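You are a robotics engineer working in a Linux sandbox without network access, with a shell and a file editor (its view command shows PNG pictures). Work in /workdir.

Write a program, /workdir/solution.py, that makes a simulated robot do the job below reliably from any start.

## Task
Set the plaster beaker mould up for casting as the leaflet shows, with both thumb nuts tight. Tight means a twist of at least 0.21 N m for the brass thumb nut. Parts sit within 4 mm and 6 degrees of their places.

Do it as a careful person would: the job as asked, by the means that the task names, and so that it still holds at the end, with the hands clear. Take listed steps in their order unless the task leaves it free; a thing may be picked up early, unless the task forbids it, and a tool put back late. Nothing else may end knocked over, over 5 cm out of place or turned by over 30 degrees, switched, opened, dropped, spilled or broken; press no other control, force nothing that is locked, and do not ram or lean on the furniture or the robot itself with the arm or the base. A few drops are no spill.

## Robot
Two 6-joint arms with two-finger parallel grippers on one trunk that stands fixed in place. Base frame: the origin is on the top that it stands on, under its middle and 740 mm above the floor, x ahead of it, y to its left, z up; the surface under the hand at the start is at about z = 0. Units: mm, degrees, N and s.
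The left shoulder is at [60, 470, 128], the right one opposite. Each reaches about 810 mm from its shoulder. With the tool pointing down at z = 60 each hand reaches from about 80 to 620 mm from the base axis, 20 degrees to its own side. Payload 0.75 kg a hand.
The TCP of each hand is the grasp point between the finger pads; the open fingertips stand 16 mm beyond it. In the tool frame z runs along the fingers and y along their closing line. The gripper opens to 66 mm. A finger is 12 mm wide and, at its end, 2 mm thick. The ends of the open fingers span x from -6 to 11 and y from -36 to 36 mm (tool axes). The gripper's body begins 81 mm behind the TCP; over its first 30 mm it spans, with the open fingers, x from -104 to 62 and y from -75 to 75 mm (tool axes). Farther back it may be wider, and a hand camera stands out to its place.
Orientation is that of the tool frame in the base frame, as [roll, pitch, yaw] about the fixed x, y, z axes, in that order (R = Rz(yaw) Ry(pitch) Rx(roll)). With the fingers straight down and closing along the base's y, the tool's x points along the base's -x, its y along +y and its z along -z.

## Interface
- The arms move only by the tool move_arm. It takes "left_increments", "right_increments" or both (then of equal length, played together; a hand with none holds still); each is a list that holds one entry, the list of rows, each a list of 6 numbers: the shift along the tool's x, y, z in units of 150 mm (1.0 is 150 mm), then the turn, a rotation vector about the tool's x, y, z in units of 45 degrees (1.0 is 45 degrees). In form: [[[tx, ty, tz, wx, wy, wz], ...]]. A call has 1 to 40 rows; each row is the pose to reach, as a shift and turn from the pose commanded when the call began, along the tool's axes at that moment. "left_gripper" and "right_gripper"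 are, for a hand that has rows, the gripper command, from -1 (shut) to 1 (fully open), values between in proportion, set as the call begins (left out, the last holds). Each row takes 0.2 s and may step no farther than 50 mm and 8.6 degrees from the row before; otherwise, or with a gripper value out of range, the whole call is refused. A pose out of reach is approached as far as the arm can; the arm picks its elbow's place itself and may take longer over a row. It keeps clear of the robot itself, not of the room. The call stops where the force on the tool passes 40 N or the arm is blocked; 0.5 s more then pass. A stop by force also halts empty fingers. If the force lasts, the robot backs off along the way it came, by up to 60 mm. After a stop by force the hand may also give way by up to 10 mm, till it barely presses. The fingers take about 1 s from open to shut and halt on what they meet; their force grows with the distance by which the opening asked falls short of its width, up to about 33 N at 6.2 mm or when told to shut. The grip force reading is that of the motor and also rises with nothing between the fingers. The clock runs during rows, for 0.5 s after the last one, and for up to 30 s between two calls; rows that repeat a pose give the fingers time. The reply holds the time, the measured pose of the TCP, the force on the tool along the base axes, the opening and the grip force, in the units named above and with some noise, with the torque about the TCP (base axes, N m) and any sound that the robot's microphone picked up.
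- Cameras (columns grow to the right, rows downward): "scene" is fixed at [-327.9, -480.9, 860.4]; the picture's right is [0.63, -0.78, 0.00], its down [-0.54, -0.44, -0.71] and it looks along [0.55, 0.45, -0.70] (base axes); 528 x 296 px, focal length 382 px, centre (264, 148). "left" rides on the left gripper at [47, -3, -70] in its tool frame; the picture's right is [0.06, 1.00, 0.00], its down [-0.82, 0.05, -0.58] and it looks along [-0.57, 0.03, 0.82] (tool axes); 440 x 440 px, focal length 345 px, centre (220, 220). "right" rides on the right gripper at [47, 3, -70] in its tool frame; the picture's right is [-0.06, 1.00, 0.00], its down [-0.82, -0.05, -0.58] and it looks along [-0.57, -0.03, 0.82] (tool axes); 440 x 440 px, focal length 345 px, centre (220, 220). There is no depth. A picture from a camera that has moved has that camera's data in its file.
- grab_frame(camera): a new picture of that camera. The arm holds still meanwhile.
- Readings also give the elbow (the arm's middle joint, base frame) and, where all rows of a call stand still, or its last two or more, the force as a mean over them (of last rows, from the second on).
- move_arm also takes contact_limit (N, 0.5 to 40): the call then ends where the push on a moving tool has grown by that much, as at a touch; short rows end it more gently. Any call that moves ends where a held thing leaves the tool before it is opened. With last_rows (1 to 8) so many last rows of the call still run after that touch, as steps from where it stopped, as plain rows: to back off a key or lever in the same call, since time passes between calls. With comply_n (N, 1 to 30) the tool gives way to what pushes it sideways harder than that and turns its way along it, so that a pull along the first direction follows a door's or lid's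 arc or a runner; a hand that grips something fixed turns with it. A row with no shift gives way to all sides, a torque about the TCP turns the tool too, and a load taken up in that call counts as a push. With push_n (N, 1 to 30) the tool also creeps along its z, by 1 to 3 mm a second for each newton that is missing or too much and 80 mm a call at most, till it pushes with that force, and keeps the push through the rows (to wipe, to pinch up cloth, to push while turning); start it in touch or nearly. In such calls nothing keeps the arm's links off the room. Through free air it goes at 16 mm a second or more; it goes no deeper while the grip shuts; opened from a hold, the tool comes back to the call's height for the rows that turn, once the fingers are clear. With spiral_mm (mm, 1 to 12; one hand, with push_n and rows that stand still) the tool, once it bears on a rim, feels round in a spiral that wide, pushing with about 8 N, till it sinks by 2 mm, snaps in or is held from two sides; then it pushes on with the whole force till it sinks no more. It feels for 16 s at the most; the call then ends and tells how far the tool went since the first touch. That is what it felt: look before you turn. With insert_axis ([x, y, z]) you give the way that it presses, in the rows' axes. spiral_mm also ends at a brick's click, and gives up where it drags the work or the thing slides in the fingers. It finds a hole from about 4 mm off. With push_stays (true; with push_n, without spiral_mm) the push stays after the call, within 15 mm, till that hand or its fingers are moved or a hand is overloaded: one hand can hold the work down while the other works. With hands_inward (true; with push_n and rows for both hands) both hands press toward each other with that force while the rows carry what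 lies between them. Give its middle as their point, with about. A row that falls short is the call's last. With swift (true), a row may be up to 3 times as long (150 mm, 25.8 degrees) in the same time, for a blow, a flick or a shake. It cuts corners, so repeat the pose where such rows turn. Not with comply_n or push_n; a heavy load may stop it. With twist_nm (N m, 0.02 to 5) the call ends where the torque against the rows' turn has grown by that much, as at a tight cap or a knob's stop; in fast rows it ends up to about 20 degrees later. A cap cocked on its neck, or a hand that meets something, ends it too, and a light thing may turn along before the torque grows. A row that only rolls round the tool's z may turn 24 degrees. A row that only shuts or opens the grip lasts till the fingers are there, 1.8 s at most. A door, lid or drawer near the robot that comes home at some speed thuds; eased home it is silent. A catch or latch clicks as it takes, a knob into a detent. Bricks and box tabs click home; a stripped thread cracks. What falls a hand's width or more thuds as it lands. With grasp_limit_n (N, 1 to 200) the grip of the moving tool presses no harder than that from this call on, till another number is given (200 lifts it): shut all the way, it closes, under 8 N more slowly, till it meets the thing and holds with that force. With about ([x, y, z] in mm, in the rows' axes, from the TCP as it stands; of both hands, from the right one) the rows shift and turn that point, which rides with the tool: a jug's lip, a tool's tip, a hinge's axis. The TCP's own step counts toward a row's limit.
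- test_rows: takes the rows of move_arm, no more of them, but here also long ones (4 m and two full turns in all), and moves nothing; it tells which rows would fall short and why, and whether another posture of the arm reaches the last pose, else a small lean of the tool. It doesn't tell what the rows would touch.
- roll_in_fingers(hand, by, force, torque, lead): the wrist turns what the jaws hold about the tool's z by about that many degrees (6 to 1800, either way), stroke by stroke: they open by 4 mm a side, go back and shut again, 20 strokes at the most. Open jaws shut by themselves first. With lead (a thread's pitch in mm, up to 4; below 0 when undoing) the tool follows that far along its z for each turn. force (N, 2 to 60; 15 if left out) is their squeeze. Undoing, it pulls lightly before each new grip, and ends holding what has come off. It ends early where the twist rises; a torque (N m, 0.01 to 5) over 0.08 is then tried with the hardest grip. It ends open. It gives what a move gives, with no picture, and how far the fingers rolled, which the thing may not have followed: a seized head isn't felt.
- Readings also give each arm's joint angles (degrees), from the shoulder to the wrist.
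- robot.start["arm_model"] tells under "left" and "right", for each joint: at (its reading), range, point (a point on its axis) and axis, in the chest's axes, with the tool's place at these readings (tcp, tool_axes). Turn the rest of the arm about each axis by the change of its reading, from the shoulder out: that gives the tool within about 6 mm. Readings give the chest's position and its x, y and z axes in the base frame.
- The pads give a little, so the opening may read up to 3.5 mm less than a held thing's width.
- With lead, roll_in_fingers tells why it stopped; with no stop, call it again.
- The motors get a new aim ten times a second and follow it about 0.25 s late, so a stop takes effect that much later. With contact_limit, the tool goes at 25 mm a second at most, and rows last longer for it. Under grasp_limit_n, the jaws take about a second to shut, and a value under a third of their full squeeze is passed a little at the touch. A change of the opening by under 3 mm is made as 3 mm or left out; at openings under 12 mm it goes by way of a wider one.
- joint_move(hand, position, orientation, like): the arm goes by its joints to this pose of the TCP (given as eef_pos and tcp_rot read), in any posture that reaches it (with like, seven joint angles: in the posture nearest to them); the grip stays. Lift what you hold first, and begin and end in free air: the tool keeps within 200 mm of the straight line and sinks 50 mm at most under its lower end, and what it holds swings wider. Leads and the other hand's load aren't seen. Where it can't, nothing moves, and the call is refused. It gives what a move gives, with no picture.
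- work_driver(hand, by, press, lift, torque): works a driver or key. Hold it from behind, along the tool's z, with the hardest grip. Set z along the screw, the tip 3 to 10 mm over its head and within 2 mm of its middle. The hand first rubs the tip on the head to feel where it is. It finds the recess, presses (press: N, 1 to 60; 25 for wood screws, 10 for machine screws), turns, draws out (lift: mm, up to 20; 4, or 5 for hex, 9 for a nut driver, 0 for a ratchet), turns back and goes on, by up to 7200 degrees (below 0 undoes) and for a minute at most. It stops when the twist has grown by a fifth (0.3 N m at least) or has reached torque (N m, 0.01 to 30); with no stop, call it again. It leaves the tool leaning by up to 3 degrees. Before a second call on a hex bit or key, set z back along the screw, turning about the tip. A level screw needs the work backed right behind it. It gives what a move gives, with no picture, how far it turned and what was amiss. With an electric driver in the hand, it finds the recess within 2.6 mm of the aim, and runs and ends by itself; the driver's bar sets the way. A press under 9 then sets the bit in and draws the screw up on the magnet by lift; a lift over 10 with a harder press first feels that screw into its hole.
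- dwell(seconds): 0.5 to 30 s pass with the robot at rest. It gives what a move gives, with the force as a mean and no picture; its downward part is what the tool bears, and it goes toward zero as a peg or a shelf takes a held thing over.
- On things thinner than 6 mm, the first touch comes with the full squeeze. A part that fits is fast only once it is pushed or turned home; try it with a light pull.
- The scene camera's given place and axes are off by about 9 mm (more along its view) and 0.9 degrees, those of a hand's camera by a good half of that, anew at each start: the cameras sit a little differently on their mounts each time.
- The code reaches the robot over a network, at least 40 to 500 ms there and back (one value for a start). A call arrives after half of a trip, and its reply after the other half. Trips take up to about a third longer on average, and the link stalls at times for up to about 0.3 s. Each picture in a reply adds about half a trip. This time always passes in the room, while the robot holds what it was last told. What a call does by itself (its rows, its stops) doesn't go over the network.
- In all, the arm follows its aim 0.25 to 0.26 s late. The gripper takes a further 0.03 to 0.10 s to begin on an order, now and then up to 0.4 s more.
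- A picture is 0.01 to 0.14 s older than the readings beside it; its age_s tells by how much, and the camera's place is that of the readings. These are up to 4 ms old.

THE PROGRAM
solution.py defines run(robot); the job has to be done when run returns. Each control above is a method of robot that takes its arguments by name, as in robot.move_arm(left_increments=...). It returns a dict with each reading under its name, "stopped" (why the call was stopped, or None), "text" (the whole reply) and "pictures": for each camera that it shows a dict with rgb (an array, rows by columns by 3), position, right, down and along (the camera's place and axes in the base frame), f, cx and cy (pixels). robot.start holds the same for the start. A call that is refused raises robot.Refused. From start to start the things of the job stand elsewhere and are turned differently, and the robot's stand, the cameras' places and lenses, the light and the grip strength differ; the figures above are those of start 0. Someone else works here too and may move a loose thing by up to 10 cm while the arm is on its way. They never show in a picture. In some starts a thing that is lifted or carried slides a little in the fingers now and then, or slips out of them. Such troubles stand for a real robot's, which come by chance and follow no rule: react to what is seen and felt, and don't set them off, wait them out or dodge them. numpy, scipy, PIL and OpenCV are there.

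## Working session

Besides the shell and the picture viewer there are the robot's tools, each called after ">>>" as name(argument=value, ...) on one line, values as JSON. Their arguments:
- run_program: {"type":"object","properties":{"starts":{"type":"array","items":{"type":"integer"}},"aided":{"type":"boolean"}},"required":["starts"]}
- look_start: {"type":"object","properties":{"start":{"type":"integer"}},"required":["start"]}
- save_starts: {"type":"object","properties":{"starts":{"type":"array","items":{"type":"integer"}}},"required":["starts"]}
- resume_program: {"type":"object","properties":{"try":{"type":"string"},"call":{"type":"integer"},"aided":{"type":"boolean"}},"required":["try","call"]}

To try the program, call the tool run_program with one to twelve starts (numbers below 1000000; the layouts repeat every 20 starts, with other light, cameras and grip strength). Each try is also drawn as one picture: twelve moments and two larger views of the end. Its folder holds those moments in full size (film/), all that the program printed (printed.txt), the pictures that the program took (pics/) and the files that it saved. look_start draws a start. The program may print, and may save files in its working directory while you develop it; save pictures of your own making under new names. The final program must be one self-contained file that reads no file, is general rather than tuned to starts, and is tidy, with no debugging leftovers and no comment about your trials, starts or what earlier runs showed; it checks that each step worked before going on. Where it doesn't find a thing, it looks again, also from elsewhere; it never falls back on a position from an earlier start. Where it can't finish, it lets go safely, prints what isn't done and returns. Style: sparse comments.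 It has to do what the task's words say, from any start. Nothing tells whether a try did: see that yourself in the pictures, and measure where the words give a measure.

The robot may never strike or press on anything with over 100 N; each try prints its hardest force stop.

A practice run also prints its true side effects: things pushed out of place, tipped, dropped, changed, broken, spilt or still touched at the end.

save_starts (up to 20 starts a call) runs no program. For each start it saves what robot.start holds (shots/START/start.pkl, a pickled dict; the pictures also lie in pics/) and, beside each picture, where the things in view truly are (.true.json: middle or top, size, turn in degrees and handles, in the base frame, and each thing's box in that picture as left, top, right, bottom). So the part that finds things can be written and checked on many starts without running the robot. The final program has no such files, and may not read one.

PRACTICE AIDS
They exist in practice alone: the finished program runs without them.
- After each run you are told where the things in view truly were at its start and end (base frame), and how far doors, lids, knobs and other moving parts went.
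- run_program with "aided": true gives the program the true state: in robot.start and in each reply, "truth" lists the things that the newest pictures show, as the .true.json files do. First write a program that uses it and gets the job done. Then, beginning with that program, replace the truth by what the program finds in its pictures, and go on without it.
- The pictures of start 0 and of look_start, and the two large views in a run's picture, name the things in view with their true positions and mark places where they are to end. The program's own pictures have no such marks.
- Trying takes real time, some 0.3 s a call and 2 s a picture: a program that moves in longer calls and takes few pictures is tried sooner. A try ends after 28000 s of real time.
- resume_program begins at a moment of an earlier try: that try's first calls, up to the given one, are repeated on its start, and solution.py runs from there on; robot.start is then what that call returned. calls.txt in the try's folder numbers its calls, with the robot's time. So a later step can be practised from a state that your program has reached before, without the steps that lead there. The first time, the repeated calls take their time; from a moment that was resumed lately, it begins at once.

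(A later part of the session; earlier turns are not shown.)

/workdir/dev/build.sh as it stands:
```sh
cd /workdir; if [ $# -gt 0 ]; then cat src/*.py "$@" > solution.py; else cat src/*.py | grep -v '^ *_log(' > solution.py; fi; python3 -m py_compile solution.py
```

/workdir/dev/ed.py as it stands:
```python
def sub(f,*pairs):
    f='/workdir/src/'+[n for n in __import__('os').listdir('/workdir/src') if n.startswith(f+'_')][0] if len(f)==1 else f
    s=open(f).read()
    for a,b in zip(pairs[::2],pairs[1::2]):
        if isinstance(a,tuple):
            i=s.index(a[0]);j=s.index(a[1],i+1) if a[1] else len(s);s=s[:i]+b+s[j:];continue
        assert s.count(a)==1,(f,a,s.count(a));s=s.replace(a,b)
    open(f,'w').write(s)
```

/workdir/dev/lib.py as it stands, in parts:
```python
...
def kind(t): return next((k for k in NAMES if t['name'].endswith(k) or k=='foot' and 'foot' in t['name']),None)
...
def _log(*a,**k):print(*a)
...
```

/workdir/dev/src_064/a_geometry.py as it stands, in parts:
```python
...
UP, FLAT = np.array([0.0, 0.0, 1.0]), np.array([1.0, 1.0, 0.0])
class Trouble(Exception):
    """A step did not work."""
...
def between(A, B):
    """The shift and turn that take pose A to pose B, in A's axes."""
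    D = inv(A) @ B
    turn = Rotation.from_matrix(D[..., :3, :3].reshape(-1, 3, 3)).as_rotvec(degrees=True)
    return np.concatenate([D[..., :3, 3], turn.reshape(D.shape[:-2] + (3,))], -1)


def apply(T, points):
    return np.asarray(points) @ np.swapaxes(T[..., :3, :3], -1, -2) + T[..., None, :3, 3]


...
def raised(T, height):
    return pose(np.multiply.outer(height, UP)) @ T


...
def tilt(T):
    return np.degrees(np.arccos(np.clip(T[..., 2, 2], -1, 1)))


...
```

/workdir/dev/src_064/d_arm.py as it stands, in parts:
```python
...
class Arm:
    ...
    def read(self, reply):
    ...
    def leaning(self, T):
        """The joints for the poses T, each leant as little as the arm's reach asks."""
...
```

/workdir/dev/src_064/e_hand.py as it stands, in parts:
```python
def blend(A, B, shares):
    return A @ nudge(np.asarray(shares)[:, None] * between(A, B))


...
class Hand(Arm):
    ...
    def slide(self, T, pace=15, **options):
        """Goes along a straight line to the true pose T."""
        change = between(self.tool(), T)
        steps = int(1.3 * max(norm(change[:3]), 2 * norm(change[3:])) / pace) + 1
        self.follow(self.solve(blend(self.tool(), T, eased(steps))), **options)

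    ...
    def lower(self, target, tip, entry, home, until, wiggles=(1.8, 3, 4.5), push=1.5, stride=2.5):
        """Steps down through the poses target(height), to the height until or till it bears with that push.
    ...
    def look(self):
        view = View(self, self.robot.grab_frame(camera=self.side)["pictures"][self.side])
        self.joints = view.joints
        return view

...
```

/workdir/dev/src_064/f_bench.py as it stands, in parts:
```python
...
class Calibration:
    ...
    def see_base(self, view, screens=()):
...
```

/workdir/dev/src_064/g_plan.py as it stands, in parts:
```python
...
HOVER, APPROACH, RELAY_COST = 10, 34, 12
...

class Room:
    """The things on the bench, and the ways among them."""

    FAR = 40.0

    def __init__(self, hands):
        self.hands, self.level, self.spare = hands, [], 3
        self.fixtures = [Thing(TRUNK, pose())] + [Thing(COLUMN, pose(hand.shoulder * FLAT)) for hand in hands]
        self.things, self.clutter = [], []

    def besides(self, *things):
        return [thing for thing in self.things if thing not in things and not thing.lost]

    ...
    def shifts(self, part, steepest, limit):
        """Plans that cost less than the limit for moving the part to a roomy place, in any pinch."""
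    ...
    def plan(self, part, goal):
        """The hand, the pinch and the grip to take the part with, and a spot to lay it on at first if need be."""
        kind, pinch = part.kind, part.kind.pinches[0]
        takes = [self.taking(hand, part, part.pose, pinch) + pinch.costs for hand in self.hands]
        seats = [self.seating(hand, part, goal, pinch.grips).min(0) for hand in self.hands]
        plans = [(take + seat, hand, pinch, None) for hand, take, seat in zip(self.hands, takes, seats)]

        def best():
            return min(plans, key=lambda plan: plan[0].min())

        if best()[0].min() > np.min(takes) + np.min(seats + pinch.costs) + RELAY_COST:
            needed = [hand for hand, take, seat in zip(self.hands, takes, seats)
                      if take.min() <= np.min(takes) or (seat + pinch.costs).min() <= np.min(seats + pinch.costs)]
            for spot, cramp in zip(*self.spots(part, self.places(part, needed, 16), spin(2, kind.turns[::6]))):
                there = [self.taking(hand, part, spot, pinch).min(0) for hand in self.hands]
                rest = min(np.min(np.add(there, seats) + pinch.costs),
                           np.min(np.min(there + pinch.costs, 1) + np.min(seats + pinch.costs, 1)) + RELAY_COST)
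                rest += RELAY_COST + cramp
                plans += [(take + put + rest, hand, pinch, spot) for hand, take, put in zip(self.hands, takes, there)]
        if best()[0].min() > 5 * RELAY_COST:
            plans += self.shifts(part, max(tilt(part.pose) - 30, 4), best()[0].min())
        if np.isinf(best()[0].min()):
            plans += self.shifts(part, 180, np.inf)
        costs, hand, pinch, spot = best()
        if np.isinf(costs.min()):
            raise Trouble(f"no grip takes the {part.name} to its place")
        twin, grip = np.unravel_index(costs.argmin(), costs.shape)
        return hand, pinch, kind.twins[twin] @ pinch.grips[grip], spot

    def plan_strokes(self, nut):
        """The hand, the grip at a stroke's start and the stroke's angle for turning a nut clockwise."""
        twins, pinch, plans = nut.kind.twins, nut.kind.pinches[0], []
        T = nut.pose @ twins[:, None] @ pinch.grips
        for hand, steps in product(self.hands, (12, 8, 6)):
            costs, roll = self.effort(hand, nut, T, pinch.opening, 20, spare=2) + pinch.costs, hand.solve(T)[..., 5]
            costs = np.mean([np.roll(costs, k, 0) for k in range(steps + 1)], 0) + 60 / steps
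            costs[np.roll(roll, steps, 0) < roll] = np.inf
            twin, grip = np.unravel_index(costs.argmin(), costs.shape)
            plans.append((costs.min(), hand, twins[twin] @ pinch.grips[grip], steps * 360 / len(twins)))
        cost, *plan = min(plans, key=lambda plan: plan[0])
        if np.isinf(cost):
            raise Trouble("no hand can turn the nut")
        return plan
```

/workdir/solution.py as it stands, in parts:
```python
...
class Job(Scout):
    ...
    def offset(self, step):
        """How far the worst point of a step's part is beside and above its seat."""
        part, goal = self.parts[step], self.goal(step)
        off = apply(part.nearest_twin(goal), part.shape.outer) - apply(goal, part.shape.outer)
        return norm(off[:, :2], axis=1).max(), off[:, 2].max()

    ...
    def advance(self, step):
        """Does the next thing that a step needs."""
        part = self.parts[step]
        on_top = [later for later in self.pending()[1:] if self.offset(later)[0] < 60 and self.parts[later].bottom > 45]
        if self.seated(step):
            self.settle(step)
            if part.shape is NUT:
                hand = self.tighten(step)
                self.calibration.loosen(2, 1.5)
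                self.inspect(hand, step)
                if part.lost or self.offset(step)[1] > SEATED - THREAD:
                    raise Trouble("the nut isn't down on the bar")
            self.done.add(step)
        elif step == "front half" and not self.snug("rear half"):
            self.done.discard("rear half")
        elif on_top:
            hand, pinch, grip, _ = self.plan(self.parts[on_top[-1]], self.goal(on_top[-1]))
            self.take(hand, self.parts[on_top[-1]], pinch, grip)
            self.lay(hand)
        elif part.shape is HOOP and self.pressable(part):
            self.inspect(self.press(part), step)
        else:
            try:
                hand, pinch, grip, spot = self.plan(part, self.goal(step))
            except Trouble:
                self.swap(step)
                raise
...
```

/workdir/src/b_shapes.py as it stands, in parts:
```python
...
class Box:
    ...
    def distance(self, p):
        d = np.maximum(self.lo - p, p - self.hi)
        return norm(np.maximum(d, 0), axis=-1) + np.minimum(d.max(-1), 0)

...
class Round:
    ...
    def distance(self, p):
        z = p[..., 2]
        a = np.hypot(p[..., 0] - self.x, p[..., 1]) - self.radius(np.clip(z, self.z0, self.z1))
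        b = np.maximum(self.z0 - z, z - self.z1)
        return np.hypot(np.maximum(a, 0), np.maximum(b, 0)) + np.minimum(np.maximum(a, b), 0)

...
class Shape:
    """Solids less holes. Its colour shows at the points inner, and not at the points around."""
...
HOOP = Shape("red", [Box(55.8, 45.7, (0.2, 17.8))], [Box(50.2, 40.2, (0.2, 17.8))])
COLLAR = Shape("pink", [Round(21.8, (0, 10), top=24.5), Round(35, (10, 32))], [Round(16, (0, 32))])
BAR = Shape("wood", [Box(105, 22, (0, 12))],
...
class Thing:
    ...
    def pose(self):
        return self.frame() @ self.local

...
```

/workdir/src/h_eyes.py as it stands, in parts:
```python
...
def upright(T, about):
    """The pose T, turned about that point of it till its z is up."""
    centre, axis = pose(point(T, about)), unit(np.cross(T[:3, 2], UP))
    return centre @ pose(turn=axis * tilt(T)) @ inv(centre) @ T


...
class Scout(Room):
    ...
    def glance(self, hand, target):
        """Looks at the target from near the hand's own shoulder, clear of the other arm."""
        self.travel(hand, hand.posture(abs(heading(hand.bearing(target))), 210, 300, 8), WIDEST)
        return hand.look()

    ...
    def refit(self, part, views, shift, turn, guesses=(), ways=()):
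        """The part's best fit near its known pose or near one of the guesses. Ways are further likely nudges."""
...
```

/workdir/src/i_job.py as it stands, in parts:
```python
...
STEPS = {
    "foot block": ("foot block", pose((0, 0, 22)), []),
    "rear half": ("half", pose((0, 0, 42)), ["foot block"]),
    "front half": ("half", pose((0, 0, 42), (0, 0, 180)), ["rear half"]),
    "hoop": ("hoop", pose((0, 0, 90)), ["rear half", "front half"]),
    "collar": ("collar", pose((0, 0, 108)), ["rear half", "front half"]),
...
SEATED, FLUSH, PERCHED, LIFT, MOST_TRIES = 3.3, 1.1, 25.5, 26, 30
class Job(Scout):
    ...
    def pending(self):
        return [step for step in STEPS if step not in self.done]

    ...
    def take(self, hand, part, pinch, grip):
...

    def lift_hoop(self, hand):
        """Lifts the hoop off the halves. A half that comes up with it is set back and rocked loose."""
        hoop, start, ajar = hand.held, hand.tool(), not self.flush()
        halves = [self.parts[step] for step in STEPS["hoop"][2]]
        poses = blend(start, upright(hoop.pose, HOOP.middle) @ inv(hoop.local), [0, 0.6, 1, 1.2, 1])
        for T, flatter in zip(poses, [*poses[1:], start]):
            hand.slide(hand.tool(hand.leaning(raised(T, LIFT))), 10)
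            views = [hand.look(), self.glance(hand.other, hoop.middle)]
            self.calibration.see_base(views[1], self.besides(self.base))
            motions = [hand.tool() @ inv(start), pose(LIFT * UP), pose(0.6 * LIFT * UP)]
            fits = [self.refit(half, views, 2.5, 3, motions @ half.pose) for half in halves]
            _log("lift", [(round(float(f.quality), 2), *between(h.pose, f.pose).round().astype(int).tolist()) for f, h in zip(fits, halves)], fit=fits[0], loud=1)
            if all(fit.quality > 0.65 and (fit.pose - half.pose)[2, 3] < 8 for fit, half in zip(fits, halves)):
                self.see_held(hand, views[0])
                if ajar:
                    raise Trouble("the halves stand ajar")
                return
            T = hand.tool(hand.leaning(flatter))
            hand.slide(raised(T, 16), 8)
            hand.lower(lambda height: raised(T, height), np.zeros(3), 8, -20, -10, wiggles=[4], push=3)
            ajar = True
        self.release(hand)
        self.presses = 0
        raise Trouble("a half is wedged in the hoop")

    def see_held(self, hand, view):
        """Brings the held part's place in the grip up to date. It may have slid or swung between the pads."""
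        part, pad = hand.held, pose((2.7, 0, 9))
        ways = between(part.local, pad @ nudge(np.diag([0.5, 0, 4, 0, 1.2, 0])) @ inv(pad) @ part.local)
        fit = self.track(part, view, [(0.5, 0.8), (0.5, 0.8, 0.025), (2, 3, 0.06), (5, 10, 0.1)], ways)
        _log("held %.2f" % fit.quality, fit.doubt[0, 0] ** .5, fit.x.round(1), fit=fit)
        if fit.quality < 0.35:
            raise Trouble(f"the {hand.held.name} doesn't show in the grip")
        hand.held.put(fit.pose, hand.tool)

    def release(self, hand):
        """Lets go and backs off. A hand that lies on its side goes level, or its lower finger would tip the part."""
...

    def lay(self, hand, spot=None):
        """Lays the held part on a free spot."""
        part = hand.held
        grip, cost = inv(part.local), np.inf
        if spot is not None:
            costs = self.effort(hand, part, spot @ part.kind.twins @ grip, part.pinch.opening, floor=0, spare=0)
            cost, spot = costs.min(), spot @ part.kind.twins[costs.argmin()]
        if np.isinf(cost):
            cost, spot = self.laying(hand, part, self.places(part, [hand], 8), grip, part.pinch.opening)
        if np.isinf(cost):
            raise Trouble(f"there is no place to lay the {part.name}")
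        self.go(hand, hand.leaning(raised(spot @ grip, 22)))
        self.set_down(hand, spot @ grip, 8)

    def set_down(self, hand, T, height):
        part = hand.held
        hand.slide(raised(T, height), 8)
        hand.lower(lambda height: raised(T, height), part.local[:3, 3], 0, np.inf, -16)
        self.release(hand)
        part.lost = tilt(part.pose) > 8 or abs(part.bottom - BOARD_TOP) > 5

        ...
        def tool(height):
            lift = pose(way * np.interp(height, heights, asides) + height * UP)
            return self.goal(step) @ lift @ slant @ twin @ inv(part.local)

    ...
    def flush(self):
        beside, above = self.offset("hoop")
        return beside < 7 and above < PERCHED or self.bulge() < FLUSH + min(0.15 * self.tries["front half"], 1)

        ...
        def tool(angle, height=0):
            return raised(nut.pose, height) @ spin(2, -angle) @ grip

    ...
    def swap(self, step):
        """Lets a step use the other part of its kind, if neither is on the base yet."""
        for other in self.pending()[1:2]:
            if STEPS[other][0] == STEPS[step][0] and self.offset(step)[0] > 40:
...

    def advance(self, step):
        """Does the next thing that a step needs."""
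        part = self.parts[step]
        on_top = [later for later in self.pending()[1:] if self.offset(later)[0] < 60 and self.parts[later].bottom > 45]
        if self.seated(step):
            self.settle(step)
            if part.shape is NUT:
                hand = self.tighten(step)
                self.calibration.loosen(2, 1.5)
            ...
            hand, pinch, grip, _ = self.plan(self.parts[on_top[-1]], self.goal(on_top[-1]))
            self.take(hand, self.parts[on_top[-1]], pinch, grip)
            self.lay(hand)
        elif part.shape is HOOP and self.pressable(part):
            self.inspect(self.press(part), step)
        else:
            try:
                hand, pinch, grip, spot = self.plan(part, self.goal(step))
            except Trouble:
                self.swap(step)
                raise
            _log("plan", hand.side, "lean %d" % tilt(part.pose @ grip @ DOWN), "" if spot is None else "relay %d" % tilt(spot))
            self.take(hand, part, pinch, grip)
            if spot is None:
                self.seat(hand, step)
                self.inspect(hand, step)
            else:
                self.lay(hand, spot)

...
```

```bash
cd /workdir && cat > /tmp/e.py <<'EOF'
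exec(open('/workdir/dev/ed.py').read())
sub('b', "COLLAR = Shape(", "LADEN_HOOP = Shape(None, [Box(55.8, 45.7, (-70, 17.8))])\nCOLLAR = Shape(")
sub('g',
'''class Room:
''','''def cheapest(part, plans):
    """The hand, the pinch, the grip and the spot of the cheapest of the plans, whose costs go by twin and grip."""
    plans = [plan for plan in plans if np.isfinite(plan[0].min())]
    if not plans:
        raise Trouble(f"no grip takes the {part.name} to its place")
    costs, hand, pinch, spot = min(plans, key=lambda plan: plan[0].min())
    twin, grip = np.unravel_index(costs.argmin(), costs.shape)
    return hand, pinch, part.kind.twins[twin] @ pinch.grips[grip], spot


class Room:
''',
'''        def best():
            return min(plans, key=lambda plan: plan[0].min())

        if best()[0].min() > np.min''','''        def least():
            return min(plan[0].min() for plan in plans)

        if least() > np.min''',
("        if best()[0].min() > 5 * RELAY_COST:","    def plan_strokes"),
'''        if least() > 5 * RELAY_COST:
            plans += self.shifts(part, max(tilt(part.pose) - 30, 4), least())
        if np.isinf(least()):
            plans += self.shifts(part, 180, np.inf)
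        return cheapest(part, plans)

''')
sub('i',
("    def lift_hoop(","    def see_held("),
'''    def lift_hoop(self, hand):
        """Lifts the hoop off the halves. A half that comes up with it is set back and rocked loose, or else shed."""
        hoop, start, ajar = hand.held, hand.tool(), not self.flush()
        halves = [self.parts[step] for step in STEPS["hoop"][2]]
        flatter = hand.tool(hand.leaning(blend(start, upright(hoop.pose, HOOP.middle) @ inv(hoop.local), [0.6])[0]))
        for T in (start, flatter, flatter):
            if T is flatter:
                hand.slide(raised(T, 16), 8)
                hand.lower(partial(raised, T), np.zeros(3), 8, -20, -10, wiggles=[4], push=3)
            hand.slide(hand.tool(hand.leaning(raised(T, LIFT))), 10)
            views = [hand.look(), self.glance(hand.other, hoop.middle)]
            self.calibration.see_base(views[1], self.besides(self.base))
            motions = [hand.tool() @ inv(start), pose(LIFT * UP), pose(0.6 * LIFT * UP)]
            fits = {half: self.refit(half, views, 2.5, 3, motions @ half.pose) for half in halves}
            hanging = [half for half, fit in fits.items() if fit.quality < 0.65 or (fit.pose - half.pose)[2, 3] > 8]
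            _log("lift", [(round(float(f.quality), 2), *between(h.pose, f.pose).round().astype(int).tolist()) for h, f in fits.items()], fit=fits[halves[0]], loud=1)
            if not hanging:
                self.see_held(hand, views[0])
                if ajar or T is flatter:
                    raise Trouble("the halves stand ajar")
                return
        self.shed(hand, hanging)
        raise Trouble("a half was wedged in the hoop")

    def shed(self, hand, halves):
        """Carries the hoop aside with a half hanging in it, and lowers it till the board has pushed the half out."""
        hoop = hand.held
        try:
            hoop.shape = LADEN_HOOP
            self.lay(hand, depth=86)
        finally:
            hoop.shape = HOOP
            for half in halves:
                half.lost = True

''',
"def lay(self, hand, spot=None):","def lay(self, hand, spot=None, depth=16):",
"self.set_down(hand, spot @ grip, 8)","self.set_down(hand, spot @ grip, 8, depth)",
"def set_down(self, hand, T, height):","def set_down(self, hand, T, height, depth=16):",
"hand.lower(lambda height: raised(T, height), part.local[:3, 3], 0, np.inf, -16)","hand.lower(partial(raised, T), part.local[:3, 3], 0, np.inf, -depth)",
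'''    def advance(self, step):''','''    def make_room(self, part):
        """Moves a loose part away that lies too near to one that can't be gripped."""
        outline = apply(part.pose, part.shape.outer)
        for other in [self.parts[step] for step in self.pending() if self.parts[step] is not part]:
            if other.shape.distance(apply(inv(other.pose), outline)).min() < 30:
                with suppress(NoGrip):
                    hand, pinch, grip, spot = cheapest(other, self.shifts(other, 180, np.inf))
                    _log("room", other.name, loud=1)
                    self.take(hand, other, pinch, grip)
                    return self.lay(hand, spot)

    def advance(self, step):''',
'''            except Trouble:
                self.swap(step)
''','''            except NoGrip:
                self.swap(step)
                self.make_room(part)
''')
sub('g','raise Trouble(f"no grip takes','raise NoGrip(f"no grip takes')
EOF
python3 /tmp/e.py; grep -n -B2 -A8 "class Trouble" src/*.py; grep -n -A4 "^def raised" src/*.py
```

```text
src/a_geometry.py-14-
src/a_geometry.py-15-
src/a_geometry.py:16:class Trouble(Exception):
src/a_geometry.py-17-    """A step did not work."""
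src/a_geometry.py-18-
src/a_geometry.py-19-
src/a_geometry.py-20-class Knock(Trouble):
src/a_geometry.py-21-    """An arm met something that wasn't expected there."""
src/a_geometry.py-22-
src/a_geometry.py-23-
src/a_geometry.py-24-# ---------------------------------------------------------------- poses
src/a_geometry.py:65:def raised(T, height):
src/a_geometry.py-66-    return pose(np.multiply.outer(height, UP)) @ T
src/a_geometry.py-67-
src/a_geometry.py-68-
src/a_geometry.py-69-def backed(T, length):
```

```bash
cd /workdir && python3 - <<'EOF'
exec(open('/workdir/dev/ed.py').read())
sub('a','''expected there."""
''','''expected there."""


class NoGrip(Trouble):
    """No hand can take a part as it lies."""
''')
EOF
python3 dev/quick.py dev/s268.pkl pass
```

```text
(no output)
```

>>> resume_program(try="064_start268", call=169)

```text
start 268: the program ran to its end; ended at 859 s after 358 calls; force stops 0; side effects: none; picture: runs/073_start268/film.png
truly, at the start (base frame, mm): mould clamp base middle [321.0, 50.0, 101.0], turned -112.0 degrees; plaster foot block middle [467.0, 331.0, 29.0], turned 88.0 degrees; plaster mould half middle [358.0, 283.0, 50.0], turned 99.0 degrees; plaster mould half middle [225.0, 286.0, 50.0], turned 84.0 degrees; mould hoop middle [495.0, -313.0, 21.0], turned 127.0 degrees; plaster pouring collar middle [475.0, 150.0, 28.0], turned -90.0 degrees; wooden clamp bar middle [304.0, -260.0, 18.0], turned -35.0 degrees; slip funnel middle [498.0, -51.0, 39.0], turned 76.0 degrees; brass thumb nut middle [502.0, 66.0, 21.0], turned -118.0 degrees; brass thumb nut middle [392.0, -405.0, 13.0], turned 57.0 degrees; mould board middle [375.0, -25.0, 6.0], turned -90.0 degrees; wooden funnel ring middle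 [465.0, -200.0, 24.0], turned -90.0 degrees; mould leaflet middle [641.0, 237.0, 133.0], turned -90.0 degrees; orange t-shirt middle [359.0, 521.0, 35.0], its own corners (two of the hem, then the upper outer ends) [[279.0, 526.0, 2.0], [356.0, 545.0, 2.0], [376.0, 421.0, 1.0], [299.0, 593.0, 3.0]], the middle of its top edge [452.0, 469.0, 2.0], 18% lying open
truly, at the end (base frame, mm): mould clamp base middle [321.0, 50.0, 101.0], turned -112.0 degrees; plaster foot block middle [321.0, 50.0, 50.0], turned 68.0 degrees; plaster mould half middle [300.0, 57.0, 91.0], turned 68.0 degrees; plaster mould half middle [341.0, 42.0, 91.0], turned -112.0 degrees; mould hoop middle [320.0, 49.0, 112.0], turned 68.0 degrees; plaster pouring collar middle [475.0, 150.0, 28.0], turned -90.0 degrees; wooden clamp bar middle [304.0, -260.0, 18.0], turned -35.0 degrees; slip funnel middle [498.0, -51.0, 39.0], turned 76.0 degrees; brass thumb nut middle [502.0, 66.0, 21.0], turned -118.0 degrees; brass thumb nut middle [392.0, -405.0, 13.0], turned 57.0 degrees; orange t-shirt middle [359.0, 521.0, 35.0], its own corners (two of the hem, then the upper outer ends) [[279.0, 526.0, 2.0], [356.0, 545.0, 2.0], [376.0, 421.0, 1.0], [299.0, 593.0, 3.0]], the middle of its top edge [452.0, 469.0, 2.0], 18% lying open; wooden funnel ring middle [465.0, -200.0, 24.0], turned -90.0 degrees
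<26 lift [(0.92, -1, 0, 21, 0, 0, 0), (0.87, 0, 1, -1, 0, 0, 0)]><39 lift [(0.9, -2, 11, 20, 8, 0, 0), (0.92, 0, 1, -1, 0, 0, 0)]><52 lift [(0.9, 0, 2, -1, 0, 0, -1), (0.89, 1, 1, -1, 0, 0, -1)]><52 ! the halves stand ajar><80 found [419 288  22] 0><80 UNDO front half><80 UNDO rear half>rear@130 p2 l1 s3|fron@160 p1 l1 s1|hoop@358 p1 l1 s18|The mould is set up.
```

```bash
cd /workdir && cut -c1-150 runs/073_start268/log.txt | sed -n '/DONE front/,$p' | grep -v review | head -50; sed -i 's/for T in (start, flatter, flatter):/for T in (start,):/' solution.py
```

```text
159 DONE front half
159 plan left lean 0 
169 held 0.93 0.5 [ 0.2  0.4 -0.2  0.4 -0.4 -0.1]
171 held 0.92 0.5 [ 0.1  0.1 -0.1  0.4 -0.3 -0. ]
190 held 0.95 0.5 [ 0.1  0.3 -0.   0.2 -0.1  0.2]
190 low [ 1.9 19.1] [ 0.3  1.4 14.4  6.   0.   0.2]
195 saw 0.98 [ 1.1 18.2] bulge 0.5
197 saw 0.93 [ 0.9 18.2] bulge 0.4
222 saw 0.97 [ 1.8 18.3] bulge 0.6
224 saw 0.92 [ 2.  18.6] bulge 0.3
246 saw 0.96 [1.1 9.3] bulge 0.5
248 saw 0.87 [ 1.2 10. ] bulge 0.4
265 saw 0.72 [1.4 9.6] bulge 0.3
267 saw 0.83 [1.1 9.5] bulge 0.4
284 saw 0.86 [1.5 9.7] bulge 0.3
286 saw 0.86 [ 1.4 10.3] bulge 0.2
303 saw 0.79 [1.4 9.6] bulge 0.3
305 saw 0.86 [1.2 9.8] bulge 0.3
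321 saw 0.88 [1.5 9.7] bulge 0.2
323 saw 0.90 [1.1 9.9] bulge 0.2
344 saw 0.97 [0.8 3.7] bulge 0.3
346 saw 0.82 [1.  4.1] bulge 0.3
355 saw 0.85 [0.7 1.5] bulge 0.3
357 saw 0.81 [0.4 2.8] bulge 0.5
357 DONE hoop
```

>>> resume_program(try="064_start268", call=169)

```text
start 268: the program ran to its end; ended at 2047 s after 694 calls; force stops 0; side effects: none; picture: runs/074_start268/film.png
truly, at the start (base frame, mm): mould clamp base middle [321.0, 50.0, 101.0], turned -112.0 degrees; plaster foot block middle [467.0, 331.0, 29.0], turned 88.0 degrees; plaster mould half middle [358.0, 283.0, 50.0], turned 99.0 degrees; plaster mould half middle [225.0, 286.0, 50.0], turned 84.0 degrees; mould hoop middle [495.0, -313.0, 21.0], turned 127.0 degrees; plaster pouring collar middle [475.0, 150.0, 28.0], turned -90.0 degrees; wooden clamp bar middle [304.0, -260.0, 18.0], turned -35.0 degrees; slip funnel middle [498.0, -51.0, 39.0], turned 76.0 degrees; brass thumb nut middle [502.0, 66.0, 21.0], turned -118.0 degrees; brass thumb nut middle [392.0, -405.0, 13.0], turned 57.0 degrees; mould board middle [375.0, -25.0, 6.0], turned -90.0 degrees; wooden funnel ring middle [465.0, -200.0, 24.0], turned -90.0 degrees; mould leaflet middle [641.0, 237.0, 133.0], turned -90.0 degrees; orange t-shirt middle [359.0, 521.0, 35.0], its own corners (two of the hem, then the upper outer ends) [[279.0, 526.0, 2.0], [356.0, 545.0, 2.0], [376.0, 421.0, 1.0], [299.0, 593.0, 3.0]], the middle of its top edge [452.0, 469.0, 2.0], 18% lying open
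truly, at the end (base frame, mm): mould clamp base middle [321.0, 50.0, 101.0], turned -112.0 degrees; plaster foot block middle [320.0, 51.0, 51.0], turned 69.0 degrees; plaster mould half middle [176.0, 66.0, 26.0], turned 99.0 degrees; plaster mould half middle [340.0, 43.0, 92.0], turned -112.0 degrees; mould hoop middle [336.0, 44.0, 111.0], turned 68.0 degrees; plaster pouring collar middle [475.0, 150.0, 28.0], turned -90.0 degrees; wooden clamp bar middle [304.0, -260.0, 18.0], turned -35.0 degrees; slip funnel middle [498.0, -51.0, 39.0], turned 76.0 degrees; brass thumb nut middle [502.0, 66.0, 21.0], turned -118.0 degrees; brass thumb nut middle [392.0, -405.0, 13.0], turned 57.0 degrees; orange t-shirt middle [359.0, 521.0, 35.0], its own corners (two of the hem, then the upper outer ends) [[279.0, 526.0, 2.0], [356.0, 545.0, 2.0], [376.0, 421.0, 1.0], [299.0, 593.0, 3.0]], the middle of its top edge [452.0, 469.0, 2.0], 18% lying open; wooden funnel ring middle [465.0, -200.0, 24.0], turned -90.0 degrees
<26 lift [(0.93, 0, 0, 19, 0, 0, 0), (0.9, 1, 0, -1, -1, -1, 0)]><48 ! a half was wedged in the hoop><98 ! the half is not in sight><115 found [418 267  50] 0><125 found [418 289  70] 4><125 UNDO front half><125 UNDO rear half><224 ! the half isn't where it was><282 ! the half is not in sight><341 ! the half is not in sight><385 ! the half is not in sight><432 found [611 365  84] 107>rear@437 p2 l4 s23|<436 ! no grip takes the half to its place><450 found [569 411  77] 71><454 UNDO rear half><483 ! the half is not in sight><525 found [616 413  66] 102><560 found [229  88  67] 52><562 ! the hoop isn't where it was><600 found [173  68  27] 99><629 found [186  91  79] 30><629 room half><650 ! no grip takes the half to its place><664 found [418 285  50] 0><693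 >Stopped: the rear half can't be brought home.
Not done: rear half, front half, hoop.
```

View /workdir/runs/074_start268/film.png

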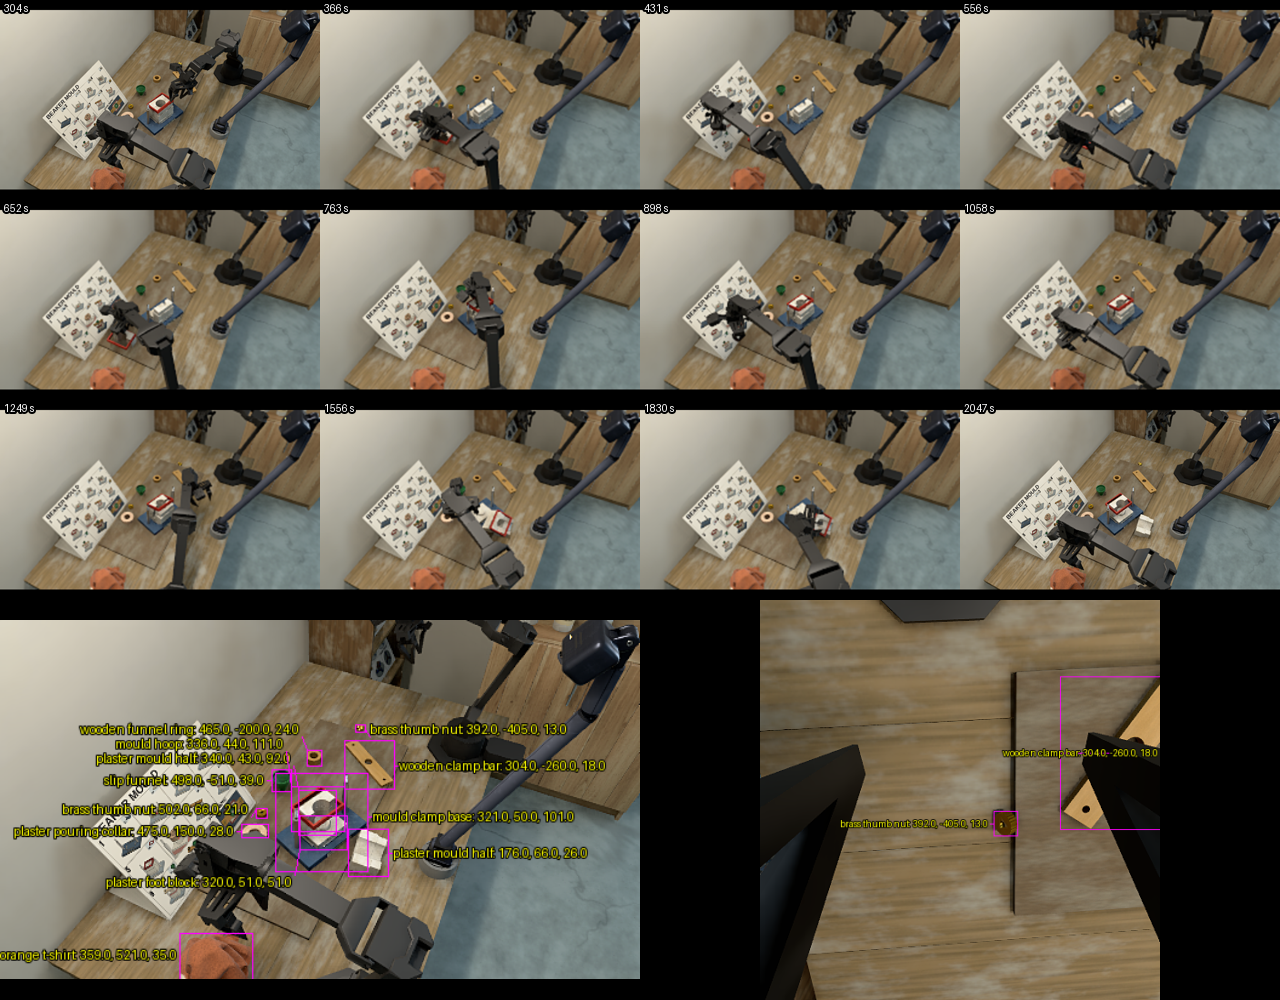

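```bash
cd /workdir && cut -c1-150 runs/074_start268/log.txt | grep -v review | head -70; cat dev/show.py | head -30
```

```text
12 saw 1.02 [ 7.4 38.1] bulge 0.5
14 saw 0.88 [ 7.8 39. ] bulge 0.6
14 plan left lean 16 
26 lift [(0.93, 0, 0, 19, 0, 0, 0), (0.9, 1, 0, -1, -1, -1, 0)]
48 ! a half was wedged in the hoop
54 saw 0.39 [20.4 12.2] 
56 saw 0.32 [20.4 10.3] 
98 ! the half is not in sight
115 hunt 0.82/3
115 found [418 267  50] 0
125 hunt 0.84/3
125 found [418 289  70] 4
125 UNDO front half
125 UNDO rear half
125 plan left lean 0 
135 held 0.80 0.5 [-0.  -0.9 -0.1  1.4 -0.3 -0.6]
137 held 0.77 0.5 [-0.1 -0.2  0.1 -0.2 -0.1 -0.1]
149 held 0.75 0.5 [-0.1  0.2  0.2  0.   0.1  0.3]
149 low [ 3.9 14. ] [-0.7  2.1 12.8 -0.1 -1.2  0.7]
153 held 0.75 0.5 [-0.1  0.2  0.1 -0.   0.2 -0.4]
169 held 0.72 0.5 [-0.1 -0.5  0.1  0.2 -0.1  0.6]
169 low [ 6.  11.4] [-2.   4.   9.4  0.6 -1.6  0.8]
173 held 0.74 0.5 [-0.1  0.6  0.1 -0.2  0.1 -0.3]
187 held 0.88 5.188974479433027 [-0.7 -8.6  5.  -7.7  1.7  0.9]
187 low [ 8.6 19.6] [ 0.5 -7.7 19.4 -7.9  0.4  0.6]
191 held 0.95 2.384707400011605 [-1.  -3.   0.2 -1.7  0.8 -0.5]
213 held 0.93 2.382064284646761 [-0.8 -3.9  1.  -1.6  0.6  0.1]
213 low [4.1 4.2] [ 2.3 -3.4  3.1  0.1 -1.2  0. ]
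219 saw 0.80 [ 3.5 -0.5] 
222 saw 0.74 [2.7 0.5] 
224 ! the half isn't where it was
230 saw 0.82 [3.3 0.3] 
232 saw 0.81 [2.9 0.8] 
234 saw 0.54 [4.7 4.4] bulge 1.1
236 saw 0.41 [4.6 4.7] bulge 1.0
282 ! the half is not in sight
288 saw 0.81 [3.8 0.3] 
290 saw 0.77 [3.  0.8] 
292 saw 0.53 [3.2 4.1] bulge 0.7
294 saw 0.47 [4.3 5.8] bulge 0.5
341 ! the half is not in sight
347 saw 0.76 [3.1 0.4] 
349 saw 0.42 [8.1 5.1] bulge 3.0
351 saw 0.37 [9.6 6.6] bulge 3.6
385 ! the half is not in sight
391 saw 0.75 [4.4 0.2] 
393 saw 0.66 [2.9 0.9] 
395 saw 0.48 [5.  7.9] bulge 0.5
397 saw 0.40 [4.6 6.9] bulge 0.5
432 hunt 0.52/3
432 found [611 365  84] 107
434 saw 0.59 [4.2 2.6] 
436 saw 0.71 [1.5 1.2] 
436 DONE rear half
436 ! no grip takes the half to its place
450 hunt 0.63/3
450 found [569 411  77] 71
452 saw 0.24 [10.4  6.2] 
454 saw 0.23 [3.9 0.2] 
454 UNDO rear half
483 ! the half is not in sight
489 saw 0.29 [17.4  8.1] 
491 saw 0.23 [8.1 4.4] 
525 hunt 0.57/3
525 found [616 413  66] 102
560 hunt 0.86/3
560 found [229  88  67] 52
562 ! the hoop isn't where it was
600 hunt 0.53/3
600 found [173  68  27] 99
# usage: show.py RUN [from] [to] [-l list only] [-z zoom] [-t tag] : overlays of the fits
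exec(open('/workdir/dev/lib.py').read())
import argparse
ap=argparse.ArgumentParser();ap.add_argument('run');ap.add_argument('a',type=int,nargs='?',default=0);ap.add_argument('b',type=int,nargs='?',default=10**6);ap.add_argument('-l',action='store_true');ap.add_argument('-z',type=float,default=.9);ap.add_argument('-c',type=int,default=4);ap.add_argument('-t',default='');ap.add_argument('-s',default='');ap.add_argument('-p',action='store_true');ap.add_argument('-q',action='store_true');A=ap.parse_args()
I=[]
for run in sorted(glob.glob('/workdir/runs/'+A.run)):
  run=os.path.basename(run);L=trace(run);F=pickle.load(open(f'/workdir/runs/{run}/fits.pkl','rb'));arms={h:Arm(h,L[0][2]) for h in('left','right')};C=Calibration(list(arms.values()))
  for n,(name,kw,r) in enumerate(L):
    if isinstance(r,str):continue
    if name!='grab_frame':
        if 'left_width' in r:[a.read(r) for a in arms.values()]
        continue
    if not A.a<=n<=A.b or kw['camera']=='scene':continue
    v=View(arms[kw['camera']],pic(r['pictures'][kw['camera']]));fs=[f for f in F if f['shape'] and f['views'][-1][0]==n]
    if (A.t or A.s) and not any(A.t in f['tag'] and A.s in f['shape'] for f in fs):continue
    items=[];txt=''
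    for f in fs:
        C.x[:]=f['cal'];b=inv(v.camera);sh=globals()[f['shape']];P=C.base() if sh is BASE else f['pose']
        items.append((sh,b@P,[(globals()[s],b@T) for s,T in f['things'] if not(s==f['shape'] and norm(T-f['guess'])<1e-6) and not (s=='BASE' and sh is BASE)]));txt+=' %s %d/%d/%d'%(f['shape'],100*f['q'],100*f['support'],f['count'])
        if sh is not BASE: txt+=' '+str(f['x'].round(1))
    if not A.q: print(n,[w for w in r['who'] if w not in('look','w')][0],txt)
    I.append(draw(v,[] if A.p else items,A.z,run[9:]+':%d'%n))
if not A.l: mont(I[:24],A.c)
```

```bash
cd /workdir && python3 - <<'EOF'
exec(open('/workdir/dev/ed.py').read())
sub('i',"if self.offset(later)[0] < 60 and self.parts[later].bottom > 45]","if self.parts[later].bottom > 45]",
'"""Carries the hoop aside with a half hanging in it, and lowers it till the board has pushed the half out."""',
'"""Stands a half that hangs in the hoop on the board, where the hoop sinks level on to its ledge."""')
EOF
python3 dev/quick.py dev/s268.pkl pass; sed -i 's/for T in (start, flatter, flatter):/for T in (start,):/' solution.py
```

```text
(no output)
```

>>> resume_program(try="064_start268", call=169)

```text
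start 268: the program ran to its end; ended at 1301 s after 510 calls; force stops 0; side effects: none; picture: runs/075_start268/film.png
truly, at the start (base frame, mm): mould clamp base middle [321.0, 50.0, 101.0], turned -112.0 degrees; plaster foot block middle [467.0, 331.0, 29.0], turned 88.0 degrees; plaster mould half middle [358.0, 283.0, 50.0], turned 99.0 degrees; plaster mould half middle [225.0, 286.0, 50.0], turned 84.0 degrees; mould hoop middle [495.0, -313.0, 21.0], turned 127.0 degrees; plaster pouring collar middle [475.0, 150.0, 28.0], turned -90.0 degrees; wooden clamp bar middle [304.0, -260.0, 18.0], turned -35.0 degrees; slip funnel middle [498.0, -51.0, 39.0], turned 76.0 degrees; brass thumb nut middle [502.0, 66.0, 21.0], turned -118.0 degrees; brass thumb nut middle [392.0, -405.0, 13.0], turned 57.0 degrees; mould board middle [375.0, -25.0, 6.0], turned -90.0 degrees; wooden funnel ring middle [465.0, -200.0, 24.0], turned -90.0 degrees; mould leaflet middle [641.0, 237.0, 133.0], turned -90.0 degrees; orange t-shirt middle [359.0, 521.0, 35.0], its own corners (two of the hem, then the upper outer ends) [[279.0, 526.0, 2.0], [356.0, 545.0, 2.0], [376.0, 421.0, 1.0], [299.0, 593.0, 3.0]], the middle of its top edge [452.0, 469.0, 2.0], 18% lying open
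truly, at the end (base frame, mm): mould clamp base middle [321.0, 50.0, 101.0], turned -112.0 degrees; plaster foot block middle [321.0, 50.0, 50.0], turned 69.0 degrees; plaster mould half middle [342.0, 42.0, 91.0], turned -114.0 degrees; plaster mould half middle [302.0, 60.0, 91.0], turned 66.0 degrees; mould hoop middle [322.0, 51.0, 112.0], turned -113.0 degrees; plaster pouring collar middle [475.0, 150.0, 28.0], turned -90.0 degrees; wooden clamp bar middle [304.0, -260.0, 18.0], turned -35.0 degrees; slip funnel middle [498.0, -51.0, 39.0], turned 76.0 degrees; brass thumb nut middle [502.0, 66.0, 21.0], turned -118.0 degrees; brass thumb nut middle [392.0, -405.0, 13.0], turned 57.0 degrees; orange t-shirt middle [359.0, 521.0, 35.0], its own corners (two of the hem, then the upper outer ends) [[279.0, 526.0, 2.0], [356.0, 545.0, 2.0], [376.0, 421.0, 1.0], [299.0, 593.0, 3.0]], the middle of its top edge [452.0, 469.0, 2.0], 18% lying open; wooden funnel ring middle [465.0, -200.0, 24.0], turned -90.0 degrees
<26 lift [(0.92, 0, 0, 20, -1, 0, 0), (0.87, 1, 1, -1, 0, 0, 0)]><57 ! slip><79 found [421 281  35] 90><90 found [423 317  49] 40><90 UNDO front half><90 UNDO rear half><109 room hoop><128 ! no grip takes the half to its place><143 found [253 246  50] 0><153 found [399 246  44] 31>rear@185 p2 l1 s5|<184 room hoop><204 ! no grip takes the half to its place><221 found [431 281  35] 90><258 found [431 307  51] 0><262 ! the half isn't where it was><277 found [458 260  50] 0>fron@308 p3 l1 s1|<359 lift [(0.88, 0, 1, -1, 0, 0, 0), (0.92, 1, 1, -1, 1, -1, -1)]>hoop@510 p2 l2 s16|The mould is set up.
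```

```bash
cd /workdir; cut -c1-120 runs/075_start268/log.txt | grep -v "review\|held" | head -70; cat dev/log.py; python3 dev/log.py 075_start268 26 58
```

```text
12 saw 1.01 [ 7.4 37.6] bulge 0.5
14 saw 0.92 [ 7.9 39.1] bulge 0.5
14 plan left lean 16 
26 lift [(0.92, 0, 0, 20, -1, 0, 0), (0.87, 1, 1, -1, 0, 0, 0)]
57 ! slip
66 saw 0.55 [17.3  6.2] 
68 saw 0.34 [20.1  9.5] 
79 hunt 0.76/3
79 found [421 281  35] 90
90 hunt 0.88/3
90 found [423 317  49] 40
90 UNDO front half
90 UNDO rear half
109 room hoop
128 ! no grip takes the half to its place
143 hunt 0.93/3
143 found [253 246  50] 0
153 hunt 0.86/3
153 found [399 246  44] 31
153 plan left lean 6 
179 low [1.5 2. ] [-0.6 -0.3  1.5 -0.9 -0.4 -0.2]
184 saw 0.91 [1.7 0.2] 
184 DONE rear half
184 room hoop
204 ! no grip takes the half to its place
221 hunt 0.92/3
221 found [431 281  35] 90
221 plan left lean 5 relay 25
258 hunt 0.89/3
258 found [431 307  51] 0
258 plan left lean 0 
262 ! the half isn't where it was
277 hunt 0.88/3
277 found [458 260  50] 0
277 plan left lean 0 
301 low [1.9 1.3] [-0.2 -0.1  1.1 -1.1  0.2 -0.6]
307 saw 0.82 [1.1 0.2] bulge 0.2
307 DONE front half
307 plan left lean 0 
338 low [ 4.4 13.9] [-0.3  3.5  5.4  5.9 -3.9  0.9]
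343 saw 1.04 [ 9.4 28.7] bulge 0.6
345 saw 0.93 [ 9.7 29.3] bulge 0.7
345 plan left lean 15 
359 lift [(0.88, 0, 1, -1, 0, 0, 0), (0.92, 1, 1, -1, 1, -1, -1)]
387 low [ 3.1 26.5] [ 2.2 -1.7 19.1  1.1 -6.7 -0. ]
393 saw 1.02 [ 2.2 27.1] bulge 0.5
395 saw 0.92 [ 2.3 27.7] bulge 0.4
413 saw 0.94 [ 4.8 28.4] bulge 0.1
415 saw 0.88 [ 5.1 29. ] bulge 0.2
439 saw 1.04 [ 1.4 18.9] bulge 0.3
441 saw 0.92 [ 1.3 19. ] bulge 0.1
458 saw 0.98 [ 1.3 12.7] bulge 0.0
460 saw 0.90 [ 1.1 13.1] bulge 0.2
482 saw 1.02 [1.2 5.5] bulge 0.2
484 saw 0.95 [1.1 5.5] bulge 0.1
493 saw 0.89 [1.1 5.3] bulge 0.2
495 saw 0.91 [1.1 5.4] bulge 0.1
507 saw 0.83 [0.8 2.1] bulge 0.1
509 saw 0.83 [0.7 2.6] bulge 0.2
509 DONE hoop
# usage: log.py RUN from to : readings per call (true tool pose by the latest calibration)
exec(open('/workdir/dev/lib.py').read())
run=sys.argv[1];a,b=int(sys.argv[2]),int(sys.argv[3]);L=pickle.load(open(f'/workdir/runs/{run}/trace.pkl','rb'));F=[f for f in pickle.load(open(f'/workdir/runs/{run}/fits.pkl','rb')) if f['shape']]
st=L[0][2] if 'arm_model' in L[0][2] and L[0][2].get('pictures') else pickle.load(open('/workdir/shots/0/start.pkl','rb'))
arms={h:Arm(h,st) for h in('left','right')};C=Calibration(list(arms.values()));h='left'
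for n,(name,kw,r) in enumerate(L):
    h=kw.get('hand') or kw.get('camera') or ('left' if 'left_increments' in kw else 'right' if 'right_increments' in kw else h)
    if not a<=n<=b:continue
    if isinstance(r,str):print(n,name,r);continue
    who=[w for w in r['who'] if w not in('call','play','follow','w')][:2]
    if name=='grab_frame':
        print(n,'pic',*[(t['centre'],t['yaw'],t['tilt']) for t in r.get('truth') or [] if len(sys.argv)>4 and sys.argv[4] in t['name']]);continue
    f=[f for f in F if f['n']<n]
    if f:C.x[:]=f[-1]['cal']
    A=arms[h];A.read(r);T=A.tool();print(n,h[0],'/'.join(who),T[:3,3].round(1),'t%.0f'%tilt(T@DOWN),'F',A.force.round(1),'Tz',A.torque[2],'w',A.width,r[h+'_grasp_force'],(r['stopped'] or '')[:70],r.get('sound') or r.get('sounds') or '')
26 pic
27 r swing/travel [ 263.1 -463.8  300. ] t18 F [-4.8  0.5 -5.3] Tz -0.01 w 65.7 0.0  
28 l swing/travel [418.7 330.9 128.5] t0 F [ 0.7 -1.9  0.2] Tz 0.0 w 4.9 27.1  
29 l slide/set_down [420.2 332.6 114.3] t0 F [ 0.  -0.9  0.8] Tz 0.0 w 4.9 27.3  
30 l lower/set_down [421.1 332.4 112.1] t0 F [0.3 0.  0. ] Tz 0.01 w 4.9 26.4  
31 l lower/set_down [420.3 332.8 109.5] t0 F [ 0.8 -0.9  0.3] Tz -0.05 w 4.9 27.2  
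32 l lower/set_down [421.  332.3 108. ] t0 F [0.8 0.9 0.5] Tz -0.06 w 4.9 27.1  
33 l lower/set_down [421.4 332.1 107.1] t0 F [0.1 0.  2.6] Tz -0.09 w 4.9 27.1  
34 l lower/set_down [421.3 331.6 105.3] t0 F [ 0.2 -0.8  3.9] Tz -0.07 w 4.9 27.0  
35 l lower/set_down [421.2 331.4 103.6] t0 F [ 1.1 -0.5  5.5] Tz -0.07 w 4.9 27.2  
36 l lower/set_down [421.1 331.2 102.3] t1 F [ 0.1 -1.   6. ] Tz -0.06 w 4.9 26.6  
37 l lower/set_down [421.8 330.2  99.8] t1 F [-0.5 -1.6  7.1] Tz -0.11 w 4.9 26.9  
38 l lower/set_down [422.1 329.6  98.6] t1 F [-0.1 -1.4  6.9] Tz -0.16 w 5.3 26.6  
39 l lower/set_down [421.8 328.7  96. ] t1 F [ 0.7 -2.9  7.2] Tz -0.09 w 5.3 26.7  
40 l lower/set_down [421.6 328.7  94.3] t1 F [ 0.  -1.2  6.6] Tz -0.15 w 5.7 26.9  
41 l lower/set_down [421.6 328.7  91.5] t1 F [ 0.  -2.   6.9] Tz -0.08 w 6.1 27.8  
42 l lower/set_down [421.5 328.4  88.7] t1 F [-0.2 -0.4 10.5] Tz -0.06 w 6.5 26.6  
43 l lower/set_down [421.6 328.7  86.4] t1 F [-0.3 -1.1  8.9] Tz -0.1 w 6.5 27.1  
44 l lower/set_down [421.5 328.7  84.2] t1 F [-0.4  0.4 10. ] Tz -0.07 w 6.8 26.8  
45 l lower/set_down [421.6 328.7  81.7] t1 F [-0.5 -1.1  8.8] Tz -0.06 w 7.2 27.0  
46 l lower/set_down [421.5 329.1  79.4] t1 F [-0.3 -0.2  9.6] Tz -0.03 w 7.2 27.2  
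47 l lower/set_down [421.3 329.   76.6] t1 F [-1.2 -0.9  9.4] Tz -0.02 w 7.6 27.0  
48 l lower/set_down [421.2 329.4  74. ] t1 F [-1.  -0.3 10.4] Tz -0.01 w 8.0 26.8  
49 l lower/set_down [421.  329.2  70.7] t1 F [-1.  -1.1  8.3] Tz 0.02 w 8.4 27.4  
50 l lower/set_down [421.1 329.1  69.1] t1 F [ 0.2 -0.4  9.5] Tz 0.03 w 8.4 27.2  
51 l lower/set_down [421.6 329.3  66.1] t1 F [-0.8 -0.9  8.8] Tz -0.04 w 8.7 26.7  
52 l lower/set_down [421.4 329.4  64.4] t1 F [-0.6  0.4  8.9] Tz 0.02 w 8.7 27.0  
53 l lower/set_down [421.6 329.6  61.2] t1 F [0.7 0.7 8.5] Tz 0.02 w 9.1 27.0  
54 l lower/set_down [421.7 331.   58.1] t1 F [0.1 1.  8.1] Tz 0.0 w 9.5 27.4  
55 l lower/set_down [422.1 331.7  55.8] t1 F [0.7 2.4 8.4] Tz -0.01 w 9.9 26.9  
56 l lower/set_down [422.  332.9  52.4] t1 F [0.3 2.8 8.3] Tz -0.01 w 9.9 27.2  
57 l lower/set_down [422.  332.6  47.6] t0 F [ 2.9 -1.1  0.5] Tz 0.01 w 0.0 21.0 stopped in row 1 (left hand): the held thing left the tool; the comman 
58 l swing/travel [423.  333.1 116.3] t1 F [ 0.  -0.4 -3.7] Tz 0.01 w 0.0 20.6  
```

```bash
cd /workdir && python3 - <<'EOF'
exec(open('/workdir/dev/ed.py').read())
sub('b',"(-70, 17.8)","(-61, 17.8)")
sub('i',"def lay(self, hand, spot=None, depth=16):","def lay(self, hand, spot=None):",
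"self.set_down(hand, spot @ grip, 8, depth)","self.set_down(hand, spot @ grip, 8)",
"def set_down(self, hand, T, height, depth=16):","def set_down(self, hand, T, height):",
"np.inf, -depth)","np.inf, -16)","self.lay(hand, depth=86)","self.lay(hand)")
EOF
python3 dev/quick.py dev/s268.pkl pass; sed -i 's/for T in (start, flatter, flatter):/for T in (start,):/' solution.py
```

```text
(no output)
```

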